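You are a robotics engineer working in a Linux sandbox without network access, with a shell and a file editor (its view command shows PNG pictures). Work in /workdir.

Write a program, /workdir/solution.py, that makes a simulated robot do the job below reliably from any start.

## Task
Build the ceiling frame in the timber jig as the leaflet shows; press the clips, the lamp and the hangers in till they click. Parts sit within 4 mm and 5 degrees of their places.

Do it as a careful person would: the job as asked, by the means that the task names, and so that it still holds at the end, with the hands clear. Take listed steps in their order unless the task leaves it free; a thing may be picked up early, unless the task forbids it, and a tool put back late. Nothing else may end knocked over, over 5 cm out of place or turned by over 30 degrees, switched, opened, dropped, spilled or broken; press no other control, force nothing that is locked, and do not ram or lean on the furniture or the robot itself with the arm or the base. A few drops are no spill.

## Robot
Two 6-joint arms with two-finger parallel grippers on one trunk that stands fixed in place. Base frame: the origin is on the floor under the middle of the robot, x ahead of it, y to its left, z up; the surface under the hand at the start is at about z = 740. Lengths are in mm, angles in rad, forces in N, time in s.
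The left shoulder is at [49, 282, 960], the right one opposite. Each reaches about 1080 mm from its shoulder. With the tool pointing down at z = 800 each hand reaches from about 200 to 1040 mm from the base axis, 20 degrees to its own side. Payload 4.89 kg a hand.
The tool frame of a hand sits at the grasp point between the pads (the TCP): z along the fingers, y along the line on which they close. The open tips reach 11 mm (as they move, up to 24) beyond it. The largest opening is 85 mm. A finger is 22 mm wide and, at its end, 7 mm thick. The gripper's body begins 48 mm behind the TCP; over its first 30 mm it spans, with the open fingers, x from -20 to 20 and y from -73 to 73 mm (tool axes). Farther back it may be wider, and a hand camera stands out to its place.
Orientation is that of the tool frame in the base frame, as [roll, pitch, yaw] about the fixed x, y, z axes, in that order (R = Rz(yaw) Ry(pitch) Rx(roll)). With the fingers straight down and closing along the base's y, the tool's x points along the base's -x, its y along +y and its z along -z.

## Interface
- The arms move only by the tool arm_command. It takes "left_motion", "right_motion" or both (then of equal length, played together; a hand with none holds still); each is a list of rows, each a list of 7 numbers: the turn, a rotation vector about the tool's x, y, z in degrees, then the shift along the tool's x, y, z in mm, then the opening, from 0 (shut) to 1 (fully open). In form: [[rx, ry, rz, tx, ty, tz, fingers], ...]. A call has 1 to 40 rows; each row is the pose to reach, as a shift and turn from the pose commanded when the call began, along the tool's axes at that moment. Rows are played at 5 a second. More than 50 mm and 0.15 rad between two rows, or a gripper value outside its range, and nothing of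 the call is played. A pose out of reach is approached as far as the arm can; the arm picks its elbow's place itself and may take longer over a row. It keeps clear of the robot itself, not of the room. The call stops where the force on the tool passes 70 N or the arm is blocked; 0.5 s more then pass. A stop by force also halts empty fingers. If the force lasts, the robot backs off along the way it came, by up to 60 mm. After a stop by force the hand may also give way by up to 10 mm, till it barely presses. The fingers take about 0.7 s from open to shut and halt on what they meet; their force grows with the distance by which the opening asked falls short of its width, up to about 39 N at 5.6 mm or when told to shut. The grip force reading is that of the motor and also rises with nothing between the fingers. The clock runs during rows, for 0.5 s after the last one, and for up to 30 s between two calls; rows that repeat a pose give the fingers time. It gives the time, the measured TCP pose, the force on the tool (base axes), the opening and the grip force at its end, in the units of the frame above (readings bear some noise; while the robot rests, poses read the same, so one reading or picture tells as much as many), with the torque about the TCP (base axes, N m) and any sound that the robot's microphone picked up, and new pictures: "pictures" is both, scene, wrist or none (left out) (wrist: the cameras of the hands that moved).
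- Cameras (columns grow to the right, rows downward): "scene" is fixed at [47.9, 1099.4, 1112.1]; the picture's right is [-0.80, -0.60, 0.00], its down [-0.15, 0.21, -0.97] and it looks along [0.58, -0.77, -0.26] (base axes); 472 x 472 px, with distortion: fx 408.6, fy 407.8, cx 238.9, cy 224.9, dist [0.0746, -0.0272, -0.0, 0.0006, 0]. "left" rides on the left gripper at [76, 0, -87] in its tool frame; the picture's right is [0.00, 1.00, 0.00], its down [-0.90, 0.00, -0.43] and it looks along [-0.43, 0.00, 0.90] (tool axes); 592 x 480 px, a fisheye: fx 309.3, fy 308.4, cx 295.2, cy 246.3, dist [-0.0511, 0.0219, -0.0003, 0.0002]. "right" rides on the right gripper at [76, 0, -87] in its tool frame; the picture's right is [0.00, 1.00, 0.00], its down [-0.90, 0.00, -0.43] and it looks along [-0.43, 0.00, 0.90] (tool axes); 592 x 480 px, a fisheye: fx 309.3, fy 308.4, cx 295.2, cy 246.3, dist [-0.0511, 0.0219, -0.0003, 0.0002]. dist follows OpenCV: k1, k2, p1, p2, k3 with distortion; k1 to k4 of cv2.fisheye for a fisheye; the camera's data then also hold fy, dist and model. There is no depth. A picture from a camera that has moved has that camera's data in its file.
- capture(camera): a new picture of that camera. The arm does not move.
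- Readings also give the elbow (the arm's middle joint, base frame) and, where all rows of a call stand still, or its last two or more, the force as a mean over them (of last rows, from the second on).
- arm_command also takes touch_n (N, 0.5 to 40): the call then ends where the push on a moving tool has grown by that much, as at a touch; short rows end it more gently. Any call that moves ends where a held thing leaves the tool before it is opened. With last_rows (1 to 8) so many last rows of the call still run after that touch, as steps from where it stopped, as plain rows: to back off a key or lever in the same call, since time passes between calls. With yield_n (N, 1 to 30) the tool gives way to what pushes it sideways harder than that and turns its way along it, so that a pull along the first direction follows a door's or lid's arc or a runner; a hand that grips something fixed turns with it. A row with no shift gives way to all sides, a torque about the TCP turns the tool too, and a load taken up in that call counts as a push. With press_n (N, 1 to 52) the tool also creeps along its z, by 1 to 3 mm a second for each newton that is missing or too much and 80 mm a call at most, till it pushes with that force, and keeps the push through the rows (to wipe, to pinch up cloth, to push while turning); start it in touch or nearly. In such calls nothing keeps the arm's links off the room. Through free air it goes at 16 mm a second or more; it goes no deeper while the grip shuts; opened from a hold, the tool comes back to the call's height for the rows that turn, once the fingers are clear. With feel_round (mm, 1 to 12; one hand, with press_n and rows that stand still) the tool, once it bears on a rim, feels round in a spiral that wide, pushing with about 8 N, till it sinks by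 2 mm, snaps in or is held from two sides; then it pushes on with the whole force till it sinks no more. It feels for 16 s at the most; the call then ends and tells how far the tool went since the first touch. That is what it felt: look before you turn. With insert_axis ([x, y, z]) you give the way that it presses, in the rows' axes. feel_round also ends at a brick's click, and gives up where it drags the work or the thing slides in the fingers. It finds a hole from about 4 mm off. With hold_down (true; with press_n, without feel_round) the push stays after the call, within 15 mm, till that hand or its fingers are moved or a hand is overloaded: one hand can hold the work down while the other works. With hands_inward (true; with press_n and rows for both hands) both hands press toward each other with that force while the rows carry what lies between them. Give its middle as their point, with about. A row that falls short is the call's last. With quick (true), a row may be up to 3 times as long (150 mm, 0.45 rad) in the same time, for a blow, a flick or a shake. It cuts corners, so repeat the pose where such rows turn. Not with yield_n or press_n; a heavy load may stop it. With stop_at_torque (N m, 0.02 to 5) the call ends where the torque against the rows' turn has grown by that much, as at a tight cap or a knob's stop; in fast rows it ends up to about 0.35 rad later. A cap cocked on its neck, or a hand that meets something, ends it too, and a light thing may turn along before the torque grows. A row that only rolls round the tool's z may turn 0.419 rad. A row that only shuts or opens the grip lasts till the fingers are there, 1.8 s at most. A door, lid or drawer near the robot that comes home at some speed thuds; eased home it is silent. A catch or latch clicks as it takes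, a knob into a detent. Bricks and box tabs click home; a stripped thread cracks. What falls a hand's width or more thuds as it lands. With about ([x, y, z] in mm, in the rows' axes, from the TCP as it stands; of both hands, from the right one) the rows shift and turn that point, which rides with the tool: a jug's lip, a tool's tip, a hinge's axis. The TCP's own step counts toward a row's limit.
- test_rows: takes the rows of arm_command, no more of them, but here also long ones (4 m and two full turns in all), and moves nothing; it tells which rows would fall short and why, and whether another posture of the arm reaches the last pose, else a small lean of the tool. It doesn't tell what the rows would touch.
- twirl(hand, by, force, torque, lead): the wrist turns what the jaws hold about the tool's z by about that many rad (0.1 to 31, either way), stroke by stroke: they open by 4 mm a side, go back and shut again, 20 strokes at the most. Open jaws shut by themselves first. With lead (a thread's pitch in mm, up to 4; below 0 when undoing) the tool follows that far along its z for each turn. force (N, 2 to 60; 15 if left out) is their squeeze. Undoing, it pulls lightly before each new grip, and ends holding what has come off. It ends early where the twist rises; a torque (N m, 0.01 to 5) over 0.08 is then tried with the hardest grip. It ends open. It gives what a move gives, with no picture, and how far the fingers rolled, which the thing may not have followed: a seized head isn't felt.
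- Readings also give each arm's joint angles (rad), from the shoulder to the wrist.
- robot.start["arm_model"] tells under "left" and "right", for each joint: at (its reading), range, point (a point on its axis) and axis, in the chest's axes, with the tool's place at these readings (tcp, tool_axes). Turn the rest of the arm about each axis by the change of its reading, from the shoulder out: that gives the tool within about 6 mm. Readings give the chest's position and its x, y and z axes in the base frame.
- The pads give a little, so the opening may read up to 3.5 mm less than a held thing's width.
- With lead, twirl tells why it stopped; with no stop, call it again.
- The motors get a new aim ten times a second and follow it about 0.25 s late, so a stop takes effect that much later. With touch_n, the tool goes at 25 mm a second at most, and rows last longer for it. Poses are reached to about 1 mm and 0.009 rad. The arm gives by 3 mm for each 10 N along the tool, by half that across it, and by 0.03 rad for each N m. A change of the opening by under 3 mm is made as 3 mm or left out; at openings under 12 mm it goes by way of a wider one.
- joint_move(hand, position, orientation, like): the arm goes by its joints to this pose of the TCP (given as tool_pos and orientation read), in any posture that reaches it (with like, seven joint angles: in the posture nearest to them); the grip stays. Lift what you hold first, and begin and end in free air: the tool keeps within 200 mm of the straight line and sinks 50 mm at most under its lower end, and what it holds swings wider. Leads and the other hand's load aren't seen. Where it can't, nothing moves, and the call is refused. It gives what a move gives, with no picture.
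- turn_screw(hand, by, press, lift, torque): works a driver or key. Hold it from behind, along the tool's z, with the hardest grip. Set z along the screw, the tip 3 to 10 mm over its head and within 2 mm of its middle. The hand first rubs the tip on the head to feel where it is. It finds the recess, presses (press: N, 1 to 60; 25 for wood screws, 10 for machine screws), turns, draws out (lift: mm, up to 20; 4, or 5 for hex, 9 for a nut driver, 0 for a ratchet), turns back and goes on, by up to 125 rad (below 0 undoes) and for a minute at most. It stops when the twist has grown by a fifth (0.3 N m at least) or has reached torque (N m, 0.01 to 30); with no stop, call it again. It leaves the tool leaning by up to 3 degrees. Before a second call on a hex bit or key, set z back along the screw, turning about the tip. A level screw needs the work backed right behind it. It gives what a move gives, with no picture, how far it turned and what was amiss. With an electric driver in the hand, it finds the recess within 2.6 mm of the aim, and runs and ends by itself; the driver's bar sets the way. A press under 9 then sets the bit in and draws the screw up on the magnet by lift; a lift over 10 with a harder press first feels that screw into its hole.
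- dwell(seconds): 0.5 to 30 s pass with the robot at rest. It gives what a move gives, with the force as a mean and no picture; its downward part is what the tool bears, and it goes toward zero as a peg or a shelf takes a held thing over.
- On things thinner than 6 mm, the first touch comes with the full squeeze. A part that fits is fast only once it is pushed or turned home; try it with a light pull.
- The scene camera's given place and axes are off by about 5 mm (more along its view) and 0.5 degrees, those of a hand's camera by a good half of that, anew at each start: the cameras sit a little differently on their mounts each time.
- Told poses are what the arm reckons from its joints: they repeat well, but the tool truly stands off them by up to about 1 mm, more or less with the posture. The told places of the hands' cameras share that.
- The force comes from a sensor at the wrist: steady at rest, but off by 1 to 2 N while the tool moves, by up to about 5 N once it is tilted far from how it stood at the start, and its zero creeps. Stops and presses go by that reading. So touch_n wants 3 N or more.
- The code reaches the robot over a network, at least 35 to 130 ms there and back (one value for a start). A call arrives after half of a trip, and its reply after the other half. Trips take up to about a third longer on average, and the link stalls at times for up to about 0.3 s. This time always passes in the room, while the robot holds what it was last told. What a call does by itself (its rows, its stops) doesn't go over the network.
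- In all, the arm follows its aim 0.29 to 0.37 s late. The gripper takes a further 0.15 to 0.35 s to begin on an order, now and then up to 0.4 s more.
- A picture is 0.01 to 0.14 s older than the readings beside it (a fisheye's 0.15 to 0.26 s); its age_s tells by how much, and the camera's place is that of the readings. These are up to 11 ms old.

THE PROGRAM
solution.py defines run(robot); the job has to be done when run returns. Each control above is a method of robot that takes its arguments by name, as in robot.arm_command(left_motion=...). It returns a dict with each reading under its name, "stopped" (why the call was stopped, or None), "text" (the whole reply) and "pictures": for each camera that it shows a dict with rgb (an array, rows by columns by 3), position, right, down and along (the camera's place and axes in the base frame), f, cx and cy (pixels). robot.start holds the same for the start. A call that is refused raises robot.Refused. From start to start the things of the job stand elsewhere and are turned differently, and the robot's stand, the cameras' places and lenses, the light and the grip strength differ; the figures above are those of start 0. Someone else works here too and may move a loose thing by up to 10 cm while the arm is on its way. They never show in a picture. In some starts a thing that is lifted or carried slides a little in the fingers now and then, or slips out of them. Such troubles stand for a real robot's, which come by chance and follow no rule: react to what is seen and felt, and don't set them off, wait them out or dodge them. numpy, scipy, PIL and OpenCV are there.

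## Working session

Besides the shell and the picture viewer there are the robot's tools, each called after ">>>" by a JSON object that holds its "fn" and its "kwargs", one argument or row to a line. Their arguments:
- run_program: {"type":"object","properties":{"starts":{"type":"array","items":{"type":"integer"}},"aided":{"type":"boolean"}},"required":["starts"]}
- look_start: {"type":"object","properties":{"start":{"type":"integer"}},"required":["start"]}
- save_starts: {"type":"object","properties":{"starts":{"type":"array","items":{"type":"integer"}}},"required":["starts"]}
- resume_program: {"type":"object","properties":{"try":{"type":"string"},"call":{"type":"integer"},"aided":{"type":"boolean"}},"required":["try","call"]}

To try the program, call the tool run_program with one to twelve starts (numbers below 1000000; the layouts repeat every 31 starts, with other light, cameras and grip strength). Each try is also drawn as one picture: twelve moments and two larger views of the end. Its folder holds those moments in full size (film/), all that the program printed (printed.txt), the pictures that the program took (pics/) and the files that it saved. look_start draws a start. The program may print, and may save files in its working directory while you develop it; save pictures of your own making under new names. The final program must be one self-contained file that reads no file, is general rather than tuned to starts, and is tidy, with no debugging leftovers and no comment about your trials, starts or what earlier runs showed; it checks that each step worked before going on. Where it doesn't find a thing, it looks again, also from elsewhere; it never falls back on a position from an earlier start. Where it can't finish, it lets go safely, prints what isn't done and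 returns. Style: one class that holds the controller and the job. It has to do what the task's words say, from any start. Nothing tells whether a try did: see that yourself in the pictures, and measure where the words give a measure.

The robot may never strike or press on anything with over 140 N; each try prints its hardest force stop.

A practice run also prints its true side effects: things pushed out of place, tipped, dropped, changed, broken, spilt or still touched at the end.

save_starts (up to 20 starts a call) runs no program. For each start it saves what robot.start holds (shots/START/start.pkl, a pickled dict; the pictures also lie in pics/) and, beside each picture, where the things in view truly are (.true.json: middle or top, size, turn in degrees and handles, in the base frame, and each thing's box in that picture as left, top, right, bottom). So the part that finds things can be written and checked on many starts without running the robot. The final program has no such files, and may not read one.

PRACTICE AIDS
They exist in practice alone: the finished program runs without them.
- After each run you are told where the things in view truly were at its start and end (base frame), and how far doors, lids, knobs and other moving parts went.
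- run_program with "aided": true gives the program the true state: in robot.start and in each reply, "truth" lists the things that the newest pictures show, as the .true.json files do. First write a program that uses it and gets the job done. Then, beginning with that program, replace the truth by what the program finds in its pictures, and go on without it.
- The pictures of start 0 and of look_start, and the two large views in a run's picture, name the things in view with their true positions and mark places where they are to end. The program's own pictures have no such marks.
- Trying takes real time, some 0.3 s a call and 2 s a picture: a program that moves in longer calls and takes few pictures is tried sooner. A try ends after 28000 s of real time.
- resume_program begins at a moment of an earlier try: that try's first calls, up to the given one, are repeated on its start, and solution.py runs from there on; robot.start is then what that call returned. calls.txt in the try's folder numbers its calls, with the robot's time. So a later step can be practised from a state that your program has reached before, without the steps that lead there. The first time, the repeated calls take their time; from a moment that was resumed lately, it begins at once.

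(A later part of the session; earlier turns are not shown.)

>>> {"fn": "run_program", "kwargs": {
  "starts": [212,213,214,215,216,217]
}}

```text
start 212: the program ran to its end; ended at 566 s after 254 calls; force stops 0; side effects: none; picture: runs/029_start212/film.png
truly, at the start (base frame, mm): long channel middle [720.0, 372.0, 753.0], turned -1.0 degrees; blue-ended channel middle [689.0, 683.0, 753.0], turned 1.0 degrees; long channel middle [735.0, 501.0, 753.0], turned 159.0 degrees; blue-ended channel middle [663.0, -70.0, 753.0], turned -4.0 degrees; lamp bracket middle [804.0, -191.0, 753.0], turned -73.0 degrees; cross clip middle [587.0, -167.0, 760.0], turned -105.0 degrees; cross clip middle [591.0, -319.0, 760.0], turned 138.0 degrees; ceiling hanger middle [989.0, 542.0, 756.0], turned 47.0 degrees; cross clip middle [690.0, -199.0, 760.0], turned -81.0 degrees; cross clip middle [735.0, -361.0, 760.0], turned -119.0 degrees; ceiling hanger middle [969.0, -174.0, 756.0], turned 18.0 degrees; spot lamp middle [877.0, -329.0, 767.0], turned 91.0 degrees; leaflet middle [1053.0, 221.0, 873.0], turned -88.0 degrees
truly, at the end (base frame, mm): long channel middle [805.0, 150.0, 765.0], turned -90.0 degrees; blue-ended channel middle [734.0, 74.0, 792.0], turned 0.0 degrees; long channel middle [665.0, 150.0, 765.0], turned -90.0 degrees; blue-ended channel middle [735.0, 225.0, 792.0], turned 0.0 degrees; lamp bracket middle [736.0, 150.0, 783.0], turned -90.0 degrees; cross clip middle [665.0, 75.0, 788.0], turned -90.0 degrees; cross clip middle [805.0, 225.0, 788.0], turned -90.0 degrees; ceiling hanger middle [734.0, 74.0, 852.0], turned 180.0 degrees; cross clip middle [805.0, 75.0, 788.0], turned -90.0 degrees; cross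 clip middle [665.0, 225.0, 788.0], turned -90.0 degrees; ceiling hanger middle [735.0, 225.0, 852.0], turned 180.0 degrees; spot lamp middle [736.0, 150.0, 795.0], turned -150.0 degrees

start 213: the program ran to its end; ended at 595 s after 274 calls; force stops 0; side effects: none; picture: runs/029_start213/film.png
truly, at the start (base frame, mm): long channel middle [824.0, 421.0, 753.0], turned -1.0 degrees; blue-ended channel middle [739.0, 666.0, 753.0], turned 160.0 degrees; long channel middle [757.0, 538.0, 753.0], turned 1.0 degrees; blue-ended channel middle [738.0, -22.0, 753.0], turned -1.0 degrees; lamp bracket middle [876.0, -116.0, 753.0], turned -89.0 degrees; cross clip middle [923.0, -232.0, 760.0], turned -10.0 degrees; cross clip middle [853.0, -345.0, 760.0], turned -49.0 degrees; ceiling hanger middle [1045.0, 658.0, 756.0], turned 135.0 degrees; cross clip middle [647.0, -342.0, 760.0], turned 129.0 degrees; cross clip middle [645.0, -192.0, 760.0], turned -94.0 degrees; ceiling hanger middle [752.0, -117.0, 756.0], turned -106.0 degrees; spot lamp middle [784.0, -218.0, 767.0], turned 125.0 degrees
truly, at the end (base frame, mm): long channel middle [855.0, 199.0, 765.0], turned -90.0 degrees; blue-ended channel middle [785.0, 275.0, 792.0], turned 180.0 degrees; long channel middle [716.0, 201.0, 765.0], turned 90.0 degrees; blue-ended channel middle [785.0, 125.0, 792.0], turned 0.0 degrees; lamp bracket middle [786.0, 201.0, 783.0], turned -91.0 degrees; cross clip middle [855.0, 274.0, 788.0], turned 90.0 degrees; cross clip middle [854.0, 124.0, 788.0], turned -90.0 degrees; ceiling hanger middle [785.0, 275.0, 852.0], turned 180.0 degrees; cross clip middle [716.0, 276.0, 788.0], turned -90.0 degrees; cross clip middle [716.0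, 126.0, 788.0], turned -90.0 degrees; ceiling hanger middle [785.0, 125.0, 852.0], turned 180.0 degrees; spot lamp middle [786.0, 201.0, 795.0], turned -135.0 degrees

start 214: the program ran to its end; ended at 671 s after 282 calls; force stops 0; side effects: none; picture: runs/029_start214/film.png
truly, at the start (base frame, mm): long channel middle [804.0, 409.0, 753.0], turned -2.0 degrees; blue-ended channel middle [712.0, 628.0, 753.0], turned 8.0 degrees; long channel middle [784.0, 512.0, 753.0], turned -2.0 degrees; blue-ended channel middle [770.0, -56.0, 753.0], turned -2.0 degrees; lamp bracket middle [907.0, -198.0, 753.0], turned 1.0 degrees; cross clip middle [655.0, -322.0, 760.0], turned 169.0 degrees; cross clip middle [707.0, -171.0, 760.0], turned 162.0 degrees; ceiling hanger middle [1083.0, 582.0, 756.0], turned 146.0 degrees; cross clip middle [900.0, -350.0, 760.0], turned -178.0 degrees; cross clip middle [815.0, -334.0, 760.0], turned -95.0 degrees; ceiling hanger middle [1039.0, -221.0, 756.0], turned -41.0 degrees; spot lamp middle [1018.0, -107.0, 767.0], turned 166.0 degrees
truly, at the end (base frame, mm): long channel middle [855.0, 200.0, 765.0], turned -90.0 degrees; blue-ended channel middle [784.0, 275.0, 792.0], turned 0.0 degrees; long channel middle [715.0, 200.0, 765.0], turned 90.0 degrees; blue-ended channel middle [785.0, 125.0, 792.0], turned 0.0 degrees; lamp bracket middle [784.0, 200.0, 783.0], turned 90.0 degrees; cross clip middle [715.0, 275.0, 788.0], turned 90.0 degrees; cross clip middle [855.0, 275.0, 788.0], turned 90.0 degrees; ceiling hanger middle [785.0, 125.0, 852.0], turned 180.0 degrees; cross clip middle [855.0, 125.0, 788.0], turned 90.0 degrees; cross clip middle [715.0, 125.0, 788.0], turned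 -90.0 degrees; ceiling hanger middle [784.0, 275.0, 852.0], turned 180.0 degrees; spot lamp middle [784.0, 200.0, 795.0], turned -128.0 degrees

start 215: the program ran to its end; ended at 589 s after 264 calls; force stops 0; side effects: none; picture: runs/029_start215/film.png
truly, at the start (base frame, mm): long channel middle [804.0, 416.0, 753.0], turned -5.0 degrees; blue-ended channel middle [686.0, 679.0, 753.0], turned -131.0 degrees; long channel middle [775.0, 522.0, 753.0], turned 0.0 degrees; blue-ended channel middle [719.0, -24.0, 753.0], turned -7.0 degrees; lamp bracket middle [905.0, -157.0, 753.0], turned -95.0 degrees; cross clip middle [693.0, -265.0, 760.0], turned -130.0 degrees; cross clip middle [605.0, -271.0, 760.0], turned 97.0 degrees; ceiling hanger middle [939.0, 672.0, 756.0], turned 167.0 degrees; cross clip middle [673.0, -130.0, 760.0], turned 143.0 degrees; cross clip middle [803.0, -277.0, 760.0], turned -95.0 degrees; ceiling hanger middle [948.0, 21.0, 756.0], turned 72.0 degrees; spot lamp middle [944.0, -269.0, 767.0], turned -95.0 degrees
truly, at the end (base frame, mm): long channel middle [855.0, 200.0, 765.0], turned -90.0 degrees; blue-ended channel middle [786.0, 275.0, 792.0], turned 180.0 degrees; long channel middle [716.0, 200.0, 765.0], turned 90.0 degrees; blue-ended channel middle [786.0, 125.0, 792.0], turned 0.0 degrees; lamp bracket middle [787.0, 201.0, 783.0], turned -90.0 degrees; cross clip middle [855.0, 275.0, 788.0], turned -90.0 degrees; cross clip middle [716.0, 275.0, 788.0], turned 90.0 degrees; ceiling hanger middle [786.0, 125.0, 852.0], turned -180.0 degrees; cross clip middle [715.0, 125.0, 788.0], turned -90.0 degrees; cross clip middle [855.0, 125.0, 788.0], turned -90.0 degrees; ceiling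 hanger middle [786.0, 275.0, 852.0], turned 180.0 degrees; spot lamp middle [787.0, 201.0, 795.0], turned -142.0 degrees

start 216: the program ran to its end; ended at 578 s after 254 calls; force stops 0; side effects: none; picture: runs/029_start216/film.png
truly, at the start (base frame, mm): long channel middle [678.0, 265.0, 753.0], turned -2.0 degrees; blue-ended channel middle [948.0, 512.0, 753.0], turned -85.0 degrees; long channel middle [729.0, 508.0, 753.0], turned 101.0 degrees; blue-ended channel middle [613.0, -184.0, 753.0], turned 1.0 degrees; lamp bracket middle [843.0, -299.0, 753.0], turned -90.0 degrees; cross clip middle [585.0, -284.0, 760.0], turned 58.0 degrees; cross clip middle [637.0, -421.0, 760.0], turned -103.0 degrees; ceiling hanger middle [596.0, 479.0, 756.0], turned 76.0 degrees; cross clip middle [681.0, -303.0, 760.0], turned 92.0 degrees; cross clip middle [784.0, -510.0, 760.0], turned 19.0 degrees; ceiling hanger middle [843.0, -153.0, 756.0], turned 47.0 degrees; spot lamp middle [1002.0, -205.0, 767.0], turned 95.0 degrees
truly, at the end (base frame, mm): long channel middle [615.0, 50.0, 765.0], turned 90.0 degrees; blue-ended channel middle [684.0, -24.0, 792.0], turned -180.0 degrees; long channel middle [755.0, 51.0, 765.0], turned -90.0 degrees; blue-ended channel middle [684.0, 125.0, 792.0], turned -180.0 degrees; lamp bracket middle [684.0, 52.0, 783.0], turned -90.0 degrees; cross clip middle [755.0, 126.0, 788.0], turned 90.0 degrees; cross clip middle [614.0, 125.0, 788.0], turned -90.0 degrees; ceiling hanger middle [684.0, -24.0, 852.0], turned -180.0 degrees; cross clip middle [615.0, -25.0, 788.0], turned 91.0 degrees; cross clip middle [755.0, -24.0, 788.0], turned 90.0 degrees; ceiling hanger middle [684.0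, 125.0, 852.0], turned 179.0 degrees; spot lamp middle [684.0, 52.0, 795.0], turned -120.0 degrees

start 217: the program ran to its end; ended at 756 s after 310 calls; force stops 0; side effects: none; picture: runs/029_start217/film.png
truly, at the start (base frame, mm): long channel middle [884.0, 568.0, 753.0], turned 109.0 degrees; blue-ended channel middle [616.0, 589.0, 753.0], turned 136.0 degrees; long channel middle [570.0, 414.0, 753.0], turned 1.0 degrees; blue-ended channel middle [583.0, -120.0, 753.0], turned 177.0 degrees; lamp bracket middle [652.0, -261.0, 753.0], turned 99.0 degrees; cross clip middle [430.0, -210.0, 760.0], turned -1.0 degrees; cross clip middle [447.0, -391.0, 760.0], turned 167.0 degrees; ceiling hanger middle [605.0, 326.0, 756.0], turned -15.0 degrees; cross clip middle [519.0, -254.0, 760.0], turned -70.0 degrees; cross clip middle [625.0, -390.0, 760.0], turned 84.0 degrees; ceiling hanger middle [812.0, -113.0, 756.0], turned -12.0 degrees; spot lamp middle [795.0, -327.0, 767.0], turned 83.0 degrees; leaflet middle [873.0, 173.0, 873.0], turned -89.0 degrees
truly, at the end (base frame, mm): long channel middle [655.0, 100.0, 765.0], turned -90.0 degrees; blue-ended channel middle [585.0, 25.0, 792.0], turned -180.0 degrees; long channel middle [515.0, 100.0, 765.0], turned 90.0 degrees; blue-ended channel middle [585.0, 175.0, 792.0], turned -180.0 degrees; lamp bracket middle [585.0, 100.0, 783.0], turned 90.0 degrees; cross clip middle [655.0, 25.0, 788.0], turned 90.0 degrees; cross clip middle [516.0, 25.0, 788.0], turned -90.0 degrees; ceiling hanger middle [585.0, 25.0, 852.0], turned -180.0 degrees; cross clip middle [655.0, 175.0, 788.0], turned 90.0 degrees; cross clip middle [515.0, 175.0, 788.0], turned 90.0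 degrees; ceiling hanger middle [585.0, 175.0, 852.0], turned 180.0 degrees; spot lamp middle [585.0, 100.0, 795.0], turned 162.0 degrees
long channel: the fingers met something; looking again
long channel: the fingers met something; looking again
spot lamp: the part is not where it was; looking again
ceiling hanger: the part is not where it was; looking again
```

>>> {"fn": "run_program", "kwargs": {
  "starts": [218,219,220,221,222,223]
}}

```text
start 218: the program ran to its end; ended at 534 s after 239 calls; force stops 0; side effects: none; picture: runs/030_start218/film.png
truly, at the start (base frame, mm): long channel middle [647.0, 329.0, 753.0], turned -4.0 degrees; blue-ended channel middle [755.0, 585.0, 753.0], turned -75.0 degrees; long channel middle [956.0, 499.0, 753.0], turned 67.0 degrees; blue-ended channel middle [648.0, -114.0, 753.0], turned -1.0 degrees; lamp bracket middle [932.0, -263.0, 753.0], turned -50.0 degrees; cross clip middle [647.0, -430.0, 760.0], turned 69.0 degrees; cross clip middle [532.0, -366.0, 760.0], turned 36.0 degrees; ceiling hanger middle [611.0, 638.0, 756.0], turned -1.0 degrees; cross clip middle [649.0, -224.0, 760.0], turned -162.0 degrees; cross clip middle [946.0, -378.0, 760.0], turned 160.0 degrees; ceiling hanger middle [836.0, -147.0, 756.0], turned -75.0 degrees; spot lamp middle [540.0, -237.0, 767.0], turned -118.0 degrees
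truly, at the end (base frame, mm): long channel middle [615.0, 100.0, 765.0], turned 90.0 degrees; blue-ended channel middle [685.0, 25.0, 792.0], turned 0.0 degrees; long channel middle [755.0, 99.0, 765.0], turned -90.0 degrees; blue-ended channel middle [685.0, 175.0, 792.0], turned 0.0 degrees; lamp bracket middle [685.0, 101.0, 783.0], turned 90.0 degrees; cross clip middle [615.0, 175.0, 788.0], turned 90.0 degrees; cross clip middle [755.0, 174.0, 788.0], turned 90.0 degrees; ceiling hanger middle [685.0, 25.0, 852.0], turned -180.0 degrees; cross clip middle [615.0, 25.0, 788.0], turned 90.0 degrees; cross clip middle [755.0, 24.0, 788.0], turned 90.0 degrees; ceiling hanger middle [685.0, 175.0, 852.0], turned 180.0 degrees; spot lamp middle [685.0, 101.0, 795.0], turned -165.0 degrees

start 219: the program ran to its end; ended at 696 s after 289 calls; force stops 0; side effects: none; picture: runs/030_start219/film.png
truly, at the start (base frame, mm): long channel middle [777.0, 322.0, 753.0], turned -1.0 degrees; blue-ended channel middle [852.0, 595.0, 753.0], turned 105.0 degrees; long channel middle [759.0, 419.0, 753.0], turned -1.0 degrees; blue-ended channel middle [738.0, -122.0, 753.0], turned -1.0 degrees; lamp bracket middle [886.0, -266.0, 753.0], turned -112.0 degrees; cross clip middle [815.0, -438.0, 760.0], turned 12.0 degrees; cross clip middle [653.0, -207.0, 760.0], turned -19.0 degrees; ceiling hanger middle [1038.0, 385.0, 756.0], turned 177.0 degrees; cross clip middle [646.0, -309.0, 760.0], turned -75.0 degrees; cross clip middle [748.0, -279.0, 760.0], turned 67.0 degrees; ceiling hanger middle [1016.0, -258.0, 756.0], turned -55.0 degrees; spot lamp middle [934.0, -108.0, 767.0], turned 130.0 degrees
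truly, at the end (base frame, mm): long channel middle [715.0, 101.0, 765.0], turned 90.0 degrees; blue-ended channel middle [785.0, 176.0, 792.0], turned -180.0 degrees; long channel middle [855.0, 101.0, 765.0], turned -90.0 degrees; blue-ended channel middle [784.0, 26.0, 792.0], turned 0.0 degrees; lamp bracket middle [786.0, 102.0, 783.0], turned -90.0 degrees; cross clip middle [716.0, 26.0, 788.0], turned 90.0 degrees; cross clip middle [715.0, 176.0, 788.0], turned -91.0 degrees; ceiling hanger middle [784.0, 26.0, 852.0], turned -180.0 degrees; cross clip middle [855.0, 176.0, 788.0], turned -90.0 degrees; cross clip middle [855.0, 26.0, 788.0], turned 90.0 degrees; ceiling hanger middle [785.0, 176.0, 852.0], turned 180.0 degrees; spot lamp middle [786.0, 102.0, 795.0], turned -157.0 degrees

start 220: the program ran to its end; ended at 522 s after 243 calls; force stops 0; side effects: none; picture: runs/030_start220/film.png
truly, at the start (base frame, mm): long channel middle [690.0, 310.0, 753.0], turned -3.0 degrees; blue-ended channel middle [688.0, 508.0, 753.0], turned 1.0 degrees; long channel middle [697.0, 406.0, 753.0], turned -3.0 degrees; blue-ended channel middle [676.0, -115.0, 753.0], turned 2.0 degrees; lamp bracket middle [865.0, -258.0, 753.0], turned -104.0 degrees; cross clip middle [589.0, -256.0, 760.0], turned -160.0 degrees; cross clip middle [582.0, -359.0, 760.0], turned 87.0 degrees; ceiling hanger middle [740.0, 630.0, 756.0], turned -33.0 degrees; cross clip middle [755.0, -239.0, 760.0], turned -101.0 degrees; cross clip middle [743.0, -355.0, 760.0], turned 64.0 degrees; ceiling hanger middle [888.0, -86.0, 756.0], turned -117.0 degrees; spot lamp middle [918.0, -370.0, 767.0], turned 105.0 degrees
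truly, at the end (base frame, mm): long channel middle [806.0, 100.0, 765.0], turned -90.0 degrees; blue-ended channel middle [735.0, 175.0, 792.0], turned 0.0 degrees; long channel middle [666.0, 100.0, 765.0], turned 90.0 degrees; blue-ended channel middle [735.0, 25.0, 792.0], turned 0.0 degrees; lamp bracket middle [736.0, 100.0, 783.0], turned -90.0 degrees; cross clip middle [806.0, 25.0, 788.0], turned -90.0 degrees; cross clip middle [806.0, 175.0, 788.0], turned 90.0 degrees; ceiling hanger middle [735.0, 25.0, 852.0], turned -180.0 degrees; cross clip middle [666.0, 25.0, 788.0], turned -90.0 degrees; cross clip middle [666.0, 175.0, 788.0], turned 90.0 degrees; ceiling hanger middle [735.0, 175.0, 852.0], turned -180.0 degrees; spot lamp middle [736.0, 100.0, 795.0], turned -90.0 degrees

start 221: the program ran to its end; ended at 526 s after 254 calls; force stops 0; side effects: none; picture: runs/030_start221/film.png
truly, at the start (base frame, mm): long channel middle [798.0, 321.0, 753.0], turned -5.0 degrees; blue-ended channel middle [755.0, 612.0, 753.0], turned -86.0 degrees; long channel middle [820.0, 426.0, 753.0], turned -3.0 degrees; blue-ended channel middle [757.0, -141.0, 753.0], turned 171.0 degrees; lamp bracket middle [970.0, -170.0, 753.0], turned 127.0 degrees; cross clip middle [702.0, -253.0, 760.0], turned -176.0 degrees; cross clip middle [759.0, -420.0, 760.0], turned 162.0 degrees; ceiling hanger middle [1048.0, 537.0, 756.0], turned -124.0 degrees; cross clip middle [1011.0, -310.0, 760.0], turned -163.0 degrees; cross clip middle [849.0, -279.0, 760.0], turned -104.0 degrees; ceiling hanger middle [960.0, -426.0, 756.0], turned 114.0 degrees; spot lamp middle [661.0, -371.0, 767.0], turned -50.0 degrees
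truly, at the end (base frame, mm): long channel middle [765.0, 99.0, 765.0], turned -90.0 degrees; blue-ended channel middle [834.0, 175.0, 792.0], turned -180.0 degrees; long channel middle [905.0, 100.0, 765.0], turned -90.0 degrees; blue-ended channel middle [835.0, 25.0, 792.0], turned -180.0 degrees; lamp bracket middle [835.0, 100.0, 783.0], turned -90.0 degrees; cross clip middle [765.0, 174.0, 788.0], turned -90.0 degrees; cross clip middle [905.0, 25.0, 788.0], turned 90.0 degrees; ceiling hanger middle [834.0, 175.0, 852.0], turned 180.0 degrees; cross clip middle [905.0, 175.0, 788.0], turned -90.0 degrees; cross clip middle [765.0, 24.0, 788.0], turned -90.0 degrees; ceiling hanger middle [835.0, 25.0, 852.0], turned 180.0 degrees; spot lamp middle [835.0, 100.0, 795.0], turned -151.0 degrees

start 222: the program ran to its end; ended at 593 s after 251 calls; force stops 0; side effects: none; picture: runs/030_start222/film.png
truly, at the start (base frame, mm): long channel middle [651.0, 361.0, 753.0], turned 1.0 degrees; blue-ended channel middle [607.0, 646.0, 753.0], turned -54.0 degrees; long channel middle [593.0, 457.0, 753.0], turned -1.0 degrees; blue-ended channel middle [609.0, -76.0, 753.0], turned -1.0 degrees; lamp bracket middle [705.0, -177.0, 753.0], turned -92.0 degrees; cross clip middle [513.0, -322.0, 760.0], turned -53.0 degrees; cross clip middle [613.0, -352.0, 760.0], turned 39.0 degrees; ceiling hanger middle [831.0, 573.0, 756.0], turned 6.0 degrees; cross clip middle [571.0, -212.0, 760.0], turned -71.0 degrees; cross clip middle [920.0, -208.0, 760.0], turned -79.0 degrees; ceiling hanger middle [817.0, 121.0, 756.0], turned 78.0 degrees; spot lamp middle [720.0, -287.0, 767.0], turned -51.0 degrees; leaflet middle [964.0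, 208.0, 873.0], turned -88.0 degrees
truly, at the end (base frame, mm): long channel middle [565.0, 150.0, 765.0], turned 90.0 degrees; blue-ended channel middle [634.0, 75.0, 792.0], turned -180.0 degrees; long channel middle [704.0, 150.0, 765.0], turned 90.0 degrees; blue-ended channel middle [636.0, 225.0, 792.0], turned 0.0 degrees; lamp bracket middle [635.0, 150.0, 783.0], turned 90.0 degrees; cross clip middle [704.0, 75.0, 788.0], turned -90.0 degrees; cross clip middle [565.0, 225.0, 788.0], turned 90.0 degrees; ceiling hanger middle [636.0, 225.0, 852.0], turned 0.0 degrees; cross clip middle [704.0, 225.0, 788.0], turned -90.0 degrees; cross clip middle [565.0, 75.0, 788.0], turned -90.0 degrees; ceiling hanger middle [634.0, 75.0, 852.0], turned -180.0 degrees; spot lamp middle [635.0, 150.0, 795.0], turned -166.0 degrees

start 223: the program ran to its end; ended at 592 s after 261 calls; force stops 0; side effects: none; picture: runs/030_start223/film.png
truly, at the start (base frame, mm): long channel middle [736.0, 373.0, 753.0], turned 3.0 degrees; blue-ended channel middle [674.0, 660.0, 753.0], turned 51.0 degrees; long channel middle [816.0, 470.0, 753.0], turned 179.0 degrees; blue-ended channel middle [702.0, -70.0, 753.0], turned -3.0 degrees; lamp bracket middle [872.0, -215.0, 753.0], turned 104.0 degrees; cross clip middle [769.0, -363.0, 760.0], turned -156.0 degrees; cross clip middle [678.0, -265.0, 760.0], turned 38.0 degrees; ceiling hanger middle [878.0, 627.0, 756.0], turned -110.0 degrees; cross clip middle [644.0, -158.0, 760.0], turned -85.0 degrees; cross clip middle [667.0, -384.0, 760.0], turned 71.0 degrees; ceiling hanger middle [757.0, -216.0, 756.0], turned 77.0 degrees; spot lamp middle [577.0, -254.0, 767.0], turned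 108.0 degrees
truly, at the end (base frame, mm): long channel middle [665.0, 150.0, 765.0], turned 90.0 degrees; blue-ended channel middle [735.0, 75.0, 792.0], turned 0.0 degrees; long channel middle [805.0, 149.0, 765.0], turned 90.0 degrees; blue-ended channel middle [735.0, 225.0, 792.0], turned 0.0 degrees; lamp bracket middle [736.0, 151.0, 783.0], turned -90.0 degrees; cross clip middle [805.0, 74.0, 788.0], turned -90.0 degrees; cross clip middle [665.0, 225.0, 788.0], turned -90.0 degrees; ceiling hanger middle [735.0, 225.0, 852.0], turned 180.0 degrees; cross clip middle [666.0, 75.0, 788.0], turned -90.0 degrees; cross clip middle [805.0, 224.0, 788.0], turned 90.0 degrees; ceiling hanger middle [735.0, 75.0, 852.0], turned -180.0 degrees; spot lamp middle [736.0, 151.0, 795.0], turned -150.0 degrees
cross clip: the part slipped out of the fingers; looking again
```

>>> {"fn": "run_program", "kwargs": {
  "starts": [224,225,226,227,228,229,230]
}}

```text
start 224: the program ran to its end; ended at 585 s after 253 calls; force stops 0; side effects: none; picture: runs/031_start224/film.png
truly, at the start (base frame, mm): long channel middle [631.0, 267.0, 753.0], turned -3.0 degrees; blue-ended channel middle [651.0, 540.0, 753.0], turned 176.0 degrees; long channel middle [654.0, 377.0, 753.0], turned 169.0 degrees; blue-ended channel middle [632.0, -175.0, 753.0], turned -5.0 degrees; lamp bracket middle [747.0, -275.0, 753.0], turned -87.0 degrees; cross clip middle [566.0, -374.0, 760.0], turned -83.0 degrees; cross clip middle [552.0, -480.0, 760.0], turned 6.0 degrees; ceiling hanger middle [872.0, 293.0, 756.0], turned -57.0 degrees; cross clip middle [633.0, -273.0, 760.0], turned -100.0 degrees; cross clip middle [731.0, -417.0, 760.0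], turned -114.0 degrees; ceiling hanger middle [858.0, -249.0, 756.0], turned 108.0 degrees; spot lamp middle [919.0, -386.0, 767.0], turned 49.0 degrees
truly, at the end (base frame, mm): long channel middle [616.0, 50.0, 765.0], turned 90.0 degrees; blue-ended channel middle [685.0, -25.0, 792.0], turned 180.0 degrees; long channel middle [755.0, 50.0, 765.0], turned 90.0 degrees; blue-ended channel middle [685.0, 125.0, 792.0], turned 0.0 degrees; lamp bracket middle [684.0, 50.0, 783.0], turned 90.0 degrees; cross clip middle [756.0, -25.0, 788.0], turned -90.0 degrees; cross clip middle [755.0, 125.0, 788.0], turned -90.0 degrees; ceiling hanger middle [685.0, -25.0, 852.0], turned 180.0 degrees; cross clip middle [615.0, 125.0, 788.0], turned -90.0 degrees; cross clip middle [616.0, -25.0, 788.0], turned -90.0 degrees; ceiling hanger middle [685.0, 125.0, 852.0], turned 180.0 degrees; spot lamp middle [684.0, 50.0, 795.0], turned -165.0 degrees
blue-ended channel: the part is not where it was; looking again

start 225: the program ran to its end; ended at 596 s after 269 calls; force stops 0; side effects: none; picture: runs/031_start225/film.png
truly, at the start (base frame, mm): long channel middle [851.0, 269.0, 753.0], turned -6.0 degrees; blue-ended channel middle [777.0, 501.0, 753.0], turned 165.0 degrees; long channel middle [783.0, 379.0, 753.0], turned 4.0 degrees; blue-ended channel middle [812.0, -166.0, 753.0], turned 1.0 degrees; lamp bracket middle [912.0, -302.0, 753.0], turned -76.0 degrees; cross clip middle [683.0, -390.0, 760.0], turned -176.0 degrees; cross clip middle [903.0, -481.0, 760.0], turned -167.0 degrees; ceiling hanger middle [1005.0, 514.0, 756.0], turned 47.0 degrees; cross clip middle [721.0, -262.0, 760.0], turned 109.0 degrees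; cross clip middle [796.0, -460.0, 760.0], turned -139.0 degrees; ceiling hanger middle [801.0, -359.0, 756.0], turned 17.0 degrees; spot lamp middle [1033.0, -230.0, 767.0], turned -17.0 degrees
truly, at the end (base frame, mm): long channel middle [905.0, 50.0, 765.0], turned -90.0 degrees; blue-ended channel middle [835.0, 125.0, 792.0], turned -180.0 degrees; long channel middle [765.0, 50.0, 765.0], turned -90.0 degrees; blue-ended channel middle [834.0, -24.0, 792.0], turned 0.0 degrees; lamp bracket middle [835.0, 51.0, 783.0], turned -90.0 degrees; cross clip middle [906.0, 125.0, 788.0], turned 90.0 degrees; cross clip middle [905.0, -25.0, 788.0], turned -90.0 degrees; ceiling hanger middle [835.0, 125.0, 852.0], turned 180.0 degrees; cross clip middle [766.0, 125.0, 788.0], turned 90.0 degrees; cross clip middle [765.0, -25.0, 788.0], turned -90.0 degrees; ceiling hanger middle [834.0, -24.0, 852.0], turned -180.0 degrees; spot lamp middle [835.0, 51.0, 795.0], turned -157.0 degrees
long channel: the part is not where it was; looking again

start 226: the program ran to its end; ended at 568 s after 255 calls; force stops 0; side effects: none; picture: runs/031_start226/film.png
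truly, at the start (base frame, mm): long channel middle [711.0, 425.0, 753.0], turned 2.0 degrees; blue-ended channel middle [775.0, 641.0, 753.0], turned 18.0 degrees; long channel middle [702.0, 518.0, 753.0], turned -2.0 degrees; blue-ended channel middle [682.0, -14.0, 753.0], turned 0.0 degrees; lamp bracket middle [902.0, -115.0, 753.0], turned -72.0 degrees; cross clip middle [591.0, -104.0, 760.0], turned 140.0 degrees; cross clip middle [594.0, -224.0, 760.0], turned 13.0 degrees; ceiling hanger middle [942.0, 473.0, 756.0], turned -15.0 degrees; cross clip middle [728.0, -129.0, 760.0], turned -101.0 degrees; cross clip middle [684.0, -217.0, 760.0], turned -91.0 degrees; ceiling hanger middle [887.0, -304.0, 756.0], turned -124.0 degrees; spot lamp middle [702.0, -310.0, 767.0], turned 45.0 degrees
truly, at the end (base frame, mm): long channel middle [805.0, 200.0, 765.0], turned -90.0 degrees; blue-ended channel middle [735.0, 126.0, 792.0], turned 0.0 degrees; long channel middle [665.0, 201.0, 765.0], turned 90.0 degrees; blue-ended channel middle [735.0, 275.0, 792.0], turned 0.0 degrees; lamp bracket middle [736.0, 202.0, 783.0], turned -90.0 degrees; cross clip middle [805.0, 275.0, 788.0], turned -90.0 degrees; cross clip middle [805.0, 125.0, 788.0], turned 90.0 degrees; ceiling hanger middle [735.0, 275.0, 852.0], turned 180.0 degrees; cross clip middle [665.0, 276.0, 788.0], turned -90.0 degrees; cross clip middle [665.0, 126.0, 788.0], turned -90.0 degrees; ceiling hanger middle [735.0, 126.0, 852.0], turned 180.0 degrees; spot lamp middle [736.0, 202.0, 795.0], turned -135.0 degrees

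start 227: the program ran to its end; ended at 616 s after 272 calls; force stops 0; side effects: none; picture: runs/031_start227/film.png
truly, at the start (base frame, mm): long channel middle [736.0, 268.0, 753.0], turned 1.0 degrees; blue-ended channel middle [735.0, 453.0, 753.0], turned -1.0 degrees; long channel middle [752.0, 356.0, 753.0], turned -4.0 degrees; blue-ended channel middle [708.0, -191.0, 753.0], turned -3.0 degrees; lamp bracket middle [1030.0, -275.0, 753.0], turned 155.0 degrees; cross clip middle [678.0, -474.0, 760.0], turned -64.0 degrees; cross clip middle [630.0, -355.0, 760.0], turned -67.0 degrees; ceiling hanger middle [985.0, 464.0, 756.0], turned 173.0 degrees; cross clip middle [810.0, -302.0, 760.0], turned -32.0 degrees; cross clip middle [976.0, -451.0, 760.0], turned 81.0 degrees; ceiling hanger middle [1033.0, -135.0, 756.0], turned -7.0 degrees; spot lamp middle [817.0, -491.0, 767.0], turned -88.0 degrees; leaflet middle [1082.0, 160.0, 873.0], turned -77.0 degrees
truly, at the end (base frame, mm): long channel middle [716.0, 49.0, 765.0], turned -90.0 degrees; blue-ended channel middle [786.0, 124.0, 792.0], turned 0.0 degrees; long channel middle [855.0, 50.0, 765.0], turned -90.0 degrees; blue-ended channel middle [786.0, -25.0, 792.0], turned 0.0 degrees; lamp bracket middle [786.0, 50.0, 783.0], turned -90.0 degrees; cross clip middle [716.0, 124.0, 788.0], turned -90.0 degrees; cross clip middle [855.0, -25.0, 788.0], turned -90.0 degrees; ceiling hanger middle [786.0, -25.0, 852.0], turned -180.0 degrees; cross clip middle [715.0, -26.0, 788.0], turned -90.0 degrees; cross clip middle [855.0, 125.0, 788.0], turned 90.0 degrees; ceiling hanger middle [786.0, 124.0, 852.0], turned 180.0 degrees; spot lamp middle [786.0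, 50.0, 795.0], turned -166.0 degrees
lamp bracket: the part does not sit in its place; looking again
ceiling hanger: the part is not where it was; looking again

start 228: the program ran to its end; ended at 646 s after 278 calls; force stops 0; side effects: none; picture: runs/031_start228/film.png
truly, at the start (base frame, mm): long channel middle [858.0, 320.0, 753.0], turned 1.0 degrees; blue-ended channel middle [762.0, 577.0, 753.0], turned 122.0 degrees; long channel middle [808.0, 402.0, 753.0], turned 1.0 degrees; blue-ended channel middle [721.0, -125.0, 753.0], turned -4.0 degrees; lamp bracket middle [899.0, -254.0, 753.0], turned -78.0 degrees; cross clip middle [658.0, -221.0, 760.0], turned 143.0 degrees; cross clip middle [618.0, -315.0, 760.0], turned -95.0 degrees; ceiling hanger middle [927.0, 652.0, 756.0], turned -69.0 degrees; cross clip middle [752.0, -351.0, 760.0], turned 26.0 degrees; cross clip middle [878.0, -389.0, 760.0], turned 15.0 degrees; ceiling hanger middle [1036.0, -266.0, 756.0], turned -112.0 degrees; spot lamp middle [941.0, -120.0, 767.0], turned 108.0 degrees
truly, at the end (base frame, mm): long channel middle [715.0, 100.0, 765.0], turned 90.0 degrees; blue-ended channel middle [786.0, 175.0, 792.0], turned -180.0 degrees; long channel middle [855.0, 100.0, 765.0], turned -90.0 degrees; blue-ended channel middle [784.0, 25.0, 792.0], turned 0.0 degrees; lamp bracket middle [785.0, 102.0, 783.0], turned 90.0 degrees; cross clip middle [716.0, 175.0, 788.0], turned 90.0 degrees; cross clip middle [855.0, 175.0, 788.0], turned -90.0 degrees; ceiling hanger middle [784.0, 25.0, 852.0], turned -180.0 degrees; cross clip middle [715.0, 25.0, 788.0], turned 90.0 degrees; cross clip middle [856.0, 25.0, 788.0], turned 90.0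 degrees; ceiling hanger middle [786.0, 175.0, 852.0], turned 180.0 degrees; spot lamp middle [785.0, 102.0, 795.0], turned -120.0 degrees
long channel: the part slipped out of the fingers; looking again
cross clip: the part slipped out of the fingers; looking again

start 229: the program ran to its end; ended at 622 s after 275 calls; force stops 0; side effects: none; picture: runs/031_start229/film.png
truly, at the start (base frame, mm): long channel middle [683.0, 285.0, 753.0], turned 1.0 degrees; blue-ended channel middle [779.0, 556.0, 753.0], turned 9.0 degrees; long channel middle [828.0, 393.0, 753.0], turned -11.0 degrees; blue-ended channel middle [697.0, -181.0, 753.0], turned -3.0 degrees; lamp bracket middle [817.0, -324.0, 753.0], turned -103.0 degrees; cross clip middle [607.0, -265.0, 760.0], turned -90.0 degrees; cross clip middle [618.0, -452.0, 760.0], turned 88.0 degrees; ceiling hanger middle [1019.0, 387.0, 756.0], turned -11.0 degrees; cross clip middle [694.0, -323.0, 760.0], turned -35.0 degrees; cross clip middle [732.0, -491.0, 760.0], turned 178.0 degrees; ceiling hanger middle [917.0, -197.0, 756.0], turned -100.0 degrees; spot lamp middle [949.0, -359.0, 767.0], turned -53.0 degrees
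truly, at the end (base frame, mm): long channel middle [806.0, 50.0, 765.0], turned -90.0 degrees; blue-ended channel middle [735.0, 125.0, 792.0], turned 0.0 degrees; long channel middle [666.0, 50.0, 765.0], turned -90.0 degrees; blue-ended channel middle [734.0, -25.0, 792.0], turned 0.0 degrees; lamp bracket middle [736.0, 51.0, 783.0], turned -90.0 degrees; cross clip middle [666.0, 125.0, 788.0], turned -90.0 degrees; cross clip middle [806.0, 125.0, 788.0], turned -90.0 degrees; ceiling hanger middle [735.0, 125.0, 852.0], turned 180.0 degrees; cross clip middle [805.0, -25.0, 788.0], turned -90.0 degrees; cross clip middle [666.0, -25.0, 788.0], turned -90.0 degrees; ceiling hanger middle [734.0, -25.0, 852.0], turned -180.0 degrees; spot lamp middle [736.0, 51.0, 795.0], turned -165.0 degrees
ceiling hanger: the part is not where it was; looking again

start 230: the program ran to its end; ended at 589 s after 265 calls; force stops 0; side effects: none; picture: runs/031_start230/film.png
truly, at the start (base frame, mm): long channel middle [711.0, 218.0, 753.0], turned 4.0 degrees; blue-ended channel middle [740.0, 512.0, 753.0], turned 154.0 degrees; long channel middle [706.0, 322.0, 753.0], turned 1.0 degrees; blue-ended channel middle [670.0, -224.0, 753.0], turned 0.0 degrees; lamp bracket middle [986.0, -422.0, 753.0], turned 36.0 degrees; cross clip middle [759.0, -376.0, 760.0], turned -158.0 degrees; cross clip middle [614.0, -540.0, 760.0], turned -111.0 degrees; ceiling hanger middle [1046.0, 392.0, 756.0], turned 89.0 degrees; cross clip middle [657.0, -308.0, 760.0], turned 177.0 degrees; cross clip middle [768.0, -522.0, 760.0], turned -140.0 degrees; ceiling hanger middle [900.0, -254.0, 756.0], turned 85.0 degrees; spot lamp middle [611.0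, -409.0, 767.0], turned -115.0 degrees
truly, at the end (base frame, mm): long channel middle [805.0, 0.0, 765.0], turned -90.0 degrees; blue-ended channel middle [735.0, 75.0, 792.0], turned 180.0 degrees; long channel middle [665.0, 1.0, 765.0], turned -90.0 degrees; blue-ended channel middle [734.0, -75.0, 792.0], turned 0.0 degrees; lamp bracket middle [735.0, 1.0, 783.0], turned 90.0 degrees; cross clip middle [665.0, -74.0, 788.0], turned -90.0 degrees; cross clip middle [804.0, 75.0, 788.0], turned -90.0 degrees; ceiling hanger middle [734.0, -75.0, 852.0], turned -180.0 degrees; cross clip middle [665.0, 76.0, 788.0], turned 90.0 degrees; cross clip middle [805.0, -75.0, 788.0], turned -89.0 degrees; ceiling hanger middle [735.0, 75.0, 852.0], turned 180.0 degrees; spot lamp middle [735.0, 1.0, 795.0], turned 179.0 degrees
```

```bash
cd /workdir && for d in runs/02[7-9]_* runs/03[01]_*; do cmp -s $d/solution.py solution.py || echo "differs $d"; done; ls runs/031_start230 runs/031_start230/film; cat runs/031_start227/printed.txt | cut -c1-300; echo ---; cat runs/02[7-9]_*/printed.txt runs/03[01]_*/printed.txt | grep -v truly | sed 's/^[^:]*: //' | sort | uniq -c; echo; echo "last ten:"; for s in 221 222 223 224 225 226 227 228 229 230; do grep -H "again\|Stopped" runs/03?_start$s/printed.txt; done; grep -l "slipped" runs/02[7-9]_*/printed.txt runs/03[01]_*/printed.txt | wc -l; ls runs/031_start230/pics | tail -4; grep -rl "truly" runs/031_start230 | head; grep -n "^import\|^from" solution.py; grep -n "#" solution.py | grep -v "# ---" | cut -c1-170
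```

```text
runs/031_start230:
calls.txt
film
film.png
pics
printed.txt
solution.py

runs/031_start230/film:
00_0s.png
01_27s.png
02_77s.png
03_101s.png
04_135s.png
05_163s.png
06_213s.png
07_251s.png
08_320s.png
09_402s.png
10_487s.png
11_589s.png
lamp bracket: the part does not sit in its place; looking again
ceiling hanger: the part is not where it was; looking again
---
      3 the fingers met something; looking again
      1 the part does not sit in its place; looking again
     11 the part is not where it was; looking again
     13 the part slipped out of the fingers; looking again

last ten:
runs/030_start223/printed.txt:cross clip: the part slipped out of the fingers; looking again
runs/031_start224/printed.txt:blue-ended channel: the part is not where it was; looking again
runs/031_start225/printed.txt:long channel: the part is not where it was; looking again
runs/031_start227/printed.txt:lamp bracket: the part does not sit in its place; looking again
runs/031_start227/printed.txt:ceiling hanger: the part is not where it was; looking again
runs/031_start228/printed.txt:long channel: the part slipped out of the fingers; looking again
runs/031_start228/printed.txt:cross clip: the part slipped out of the fingers; looking again
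runs/031_start229/printed.txt:ceiling hanger: the part is not where it was; looking again
7
293_right.json
293_right.png
303_right.json
303_right.png
9:import contextlib
10:import functools
11:import itertools
12:from types import SimpleNamespace as Record
14:import cv2
15:import numpy as np
16:from scipy import ndimage
17:from scipy.spatial import ConvexHull, cKDTree
18:from scipy.spatial.transform import Rotation
192:LENS = np.array([76.0, 0.0, -87.0])  # the hand's camera in the tool frame
193:BITE = 9.0  # a grasp's point lies this far behind the fingertips
300:    for grasp in sort.grasps:  # a hold is better if an end, or the paint's edge, shows in the hand's camera
338:    for grasp in sort.grasps:  # the hand's camera tells little about a lamp that it sees end on
363:SORTS = (JIG, LEAFLET, BLUE, LONG, CLIP, BRACKET, HANGER, LAMP)  # the most distinct first
366:# The leaflet's steps: each part's places in the jig, how far it sinks in, and the shifts along the jig's x at which
367:# to press it till it clicks.
383:COLOURS = {  # bounds of warmth, greenness and brightness
533:    weights = (np.bincount(course)[course] + 8.0) ** -0.5  # edges that run a rare way count for more
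895:GRAIN = 4  # pixels between sight lines
1039:HOVER = 55.0  # the hand looks at a part from this far above its grasp
1061:    allowed &= (np.linalg.norm(skeleton[:, :5, :2], axis=2) > 260).all(axis=1)  # clear of the trunk
1334:TRIES = [(0, 0), (0, 0), (0, 1.5), (0, -1.5), (2, 0), (-2, 0)]  # offsets from the seat, till a part goes home
1627:        for _ in range(3 if step.presses else 0):  # little by little, as the part may yet snap in
1642:            if attempt and part.kind.doubt and abs(tipped) > 1:  # one end of a channel has caught: shun that end
```

```bash
cd /workdir && ls runs/031_start230/pics/*.png | tail -3 && python - <<'EOF'
import cv2,glob,numpy as np
ims=[np.rot90(cv2.imread(sorted(glob.glob(f'runs/{r}/pics/*.png'))[-1]),2) for r in ('031_start227','031_start230')]
cv2.imwrite('v/end.png',np.hstack(ims))
EOF
```

```text
runs/031_start230/pics/291_right.png
runs/031_start230/pics/293_right.png
runs/031_start230/pics/303_right.png
```

View /workdir/v/end.png

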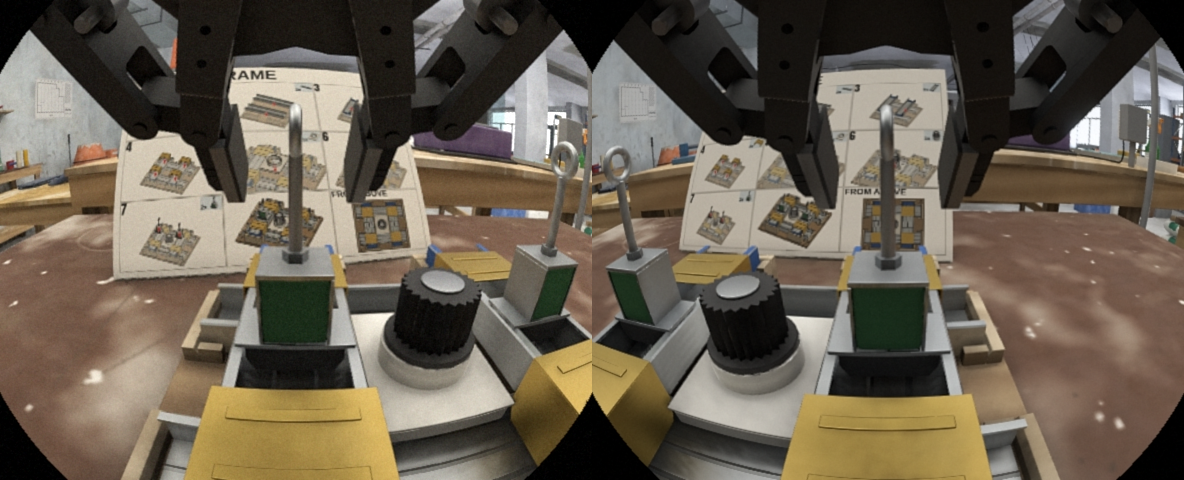

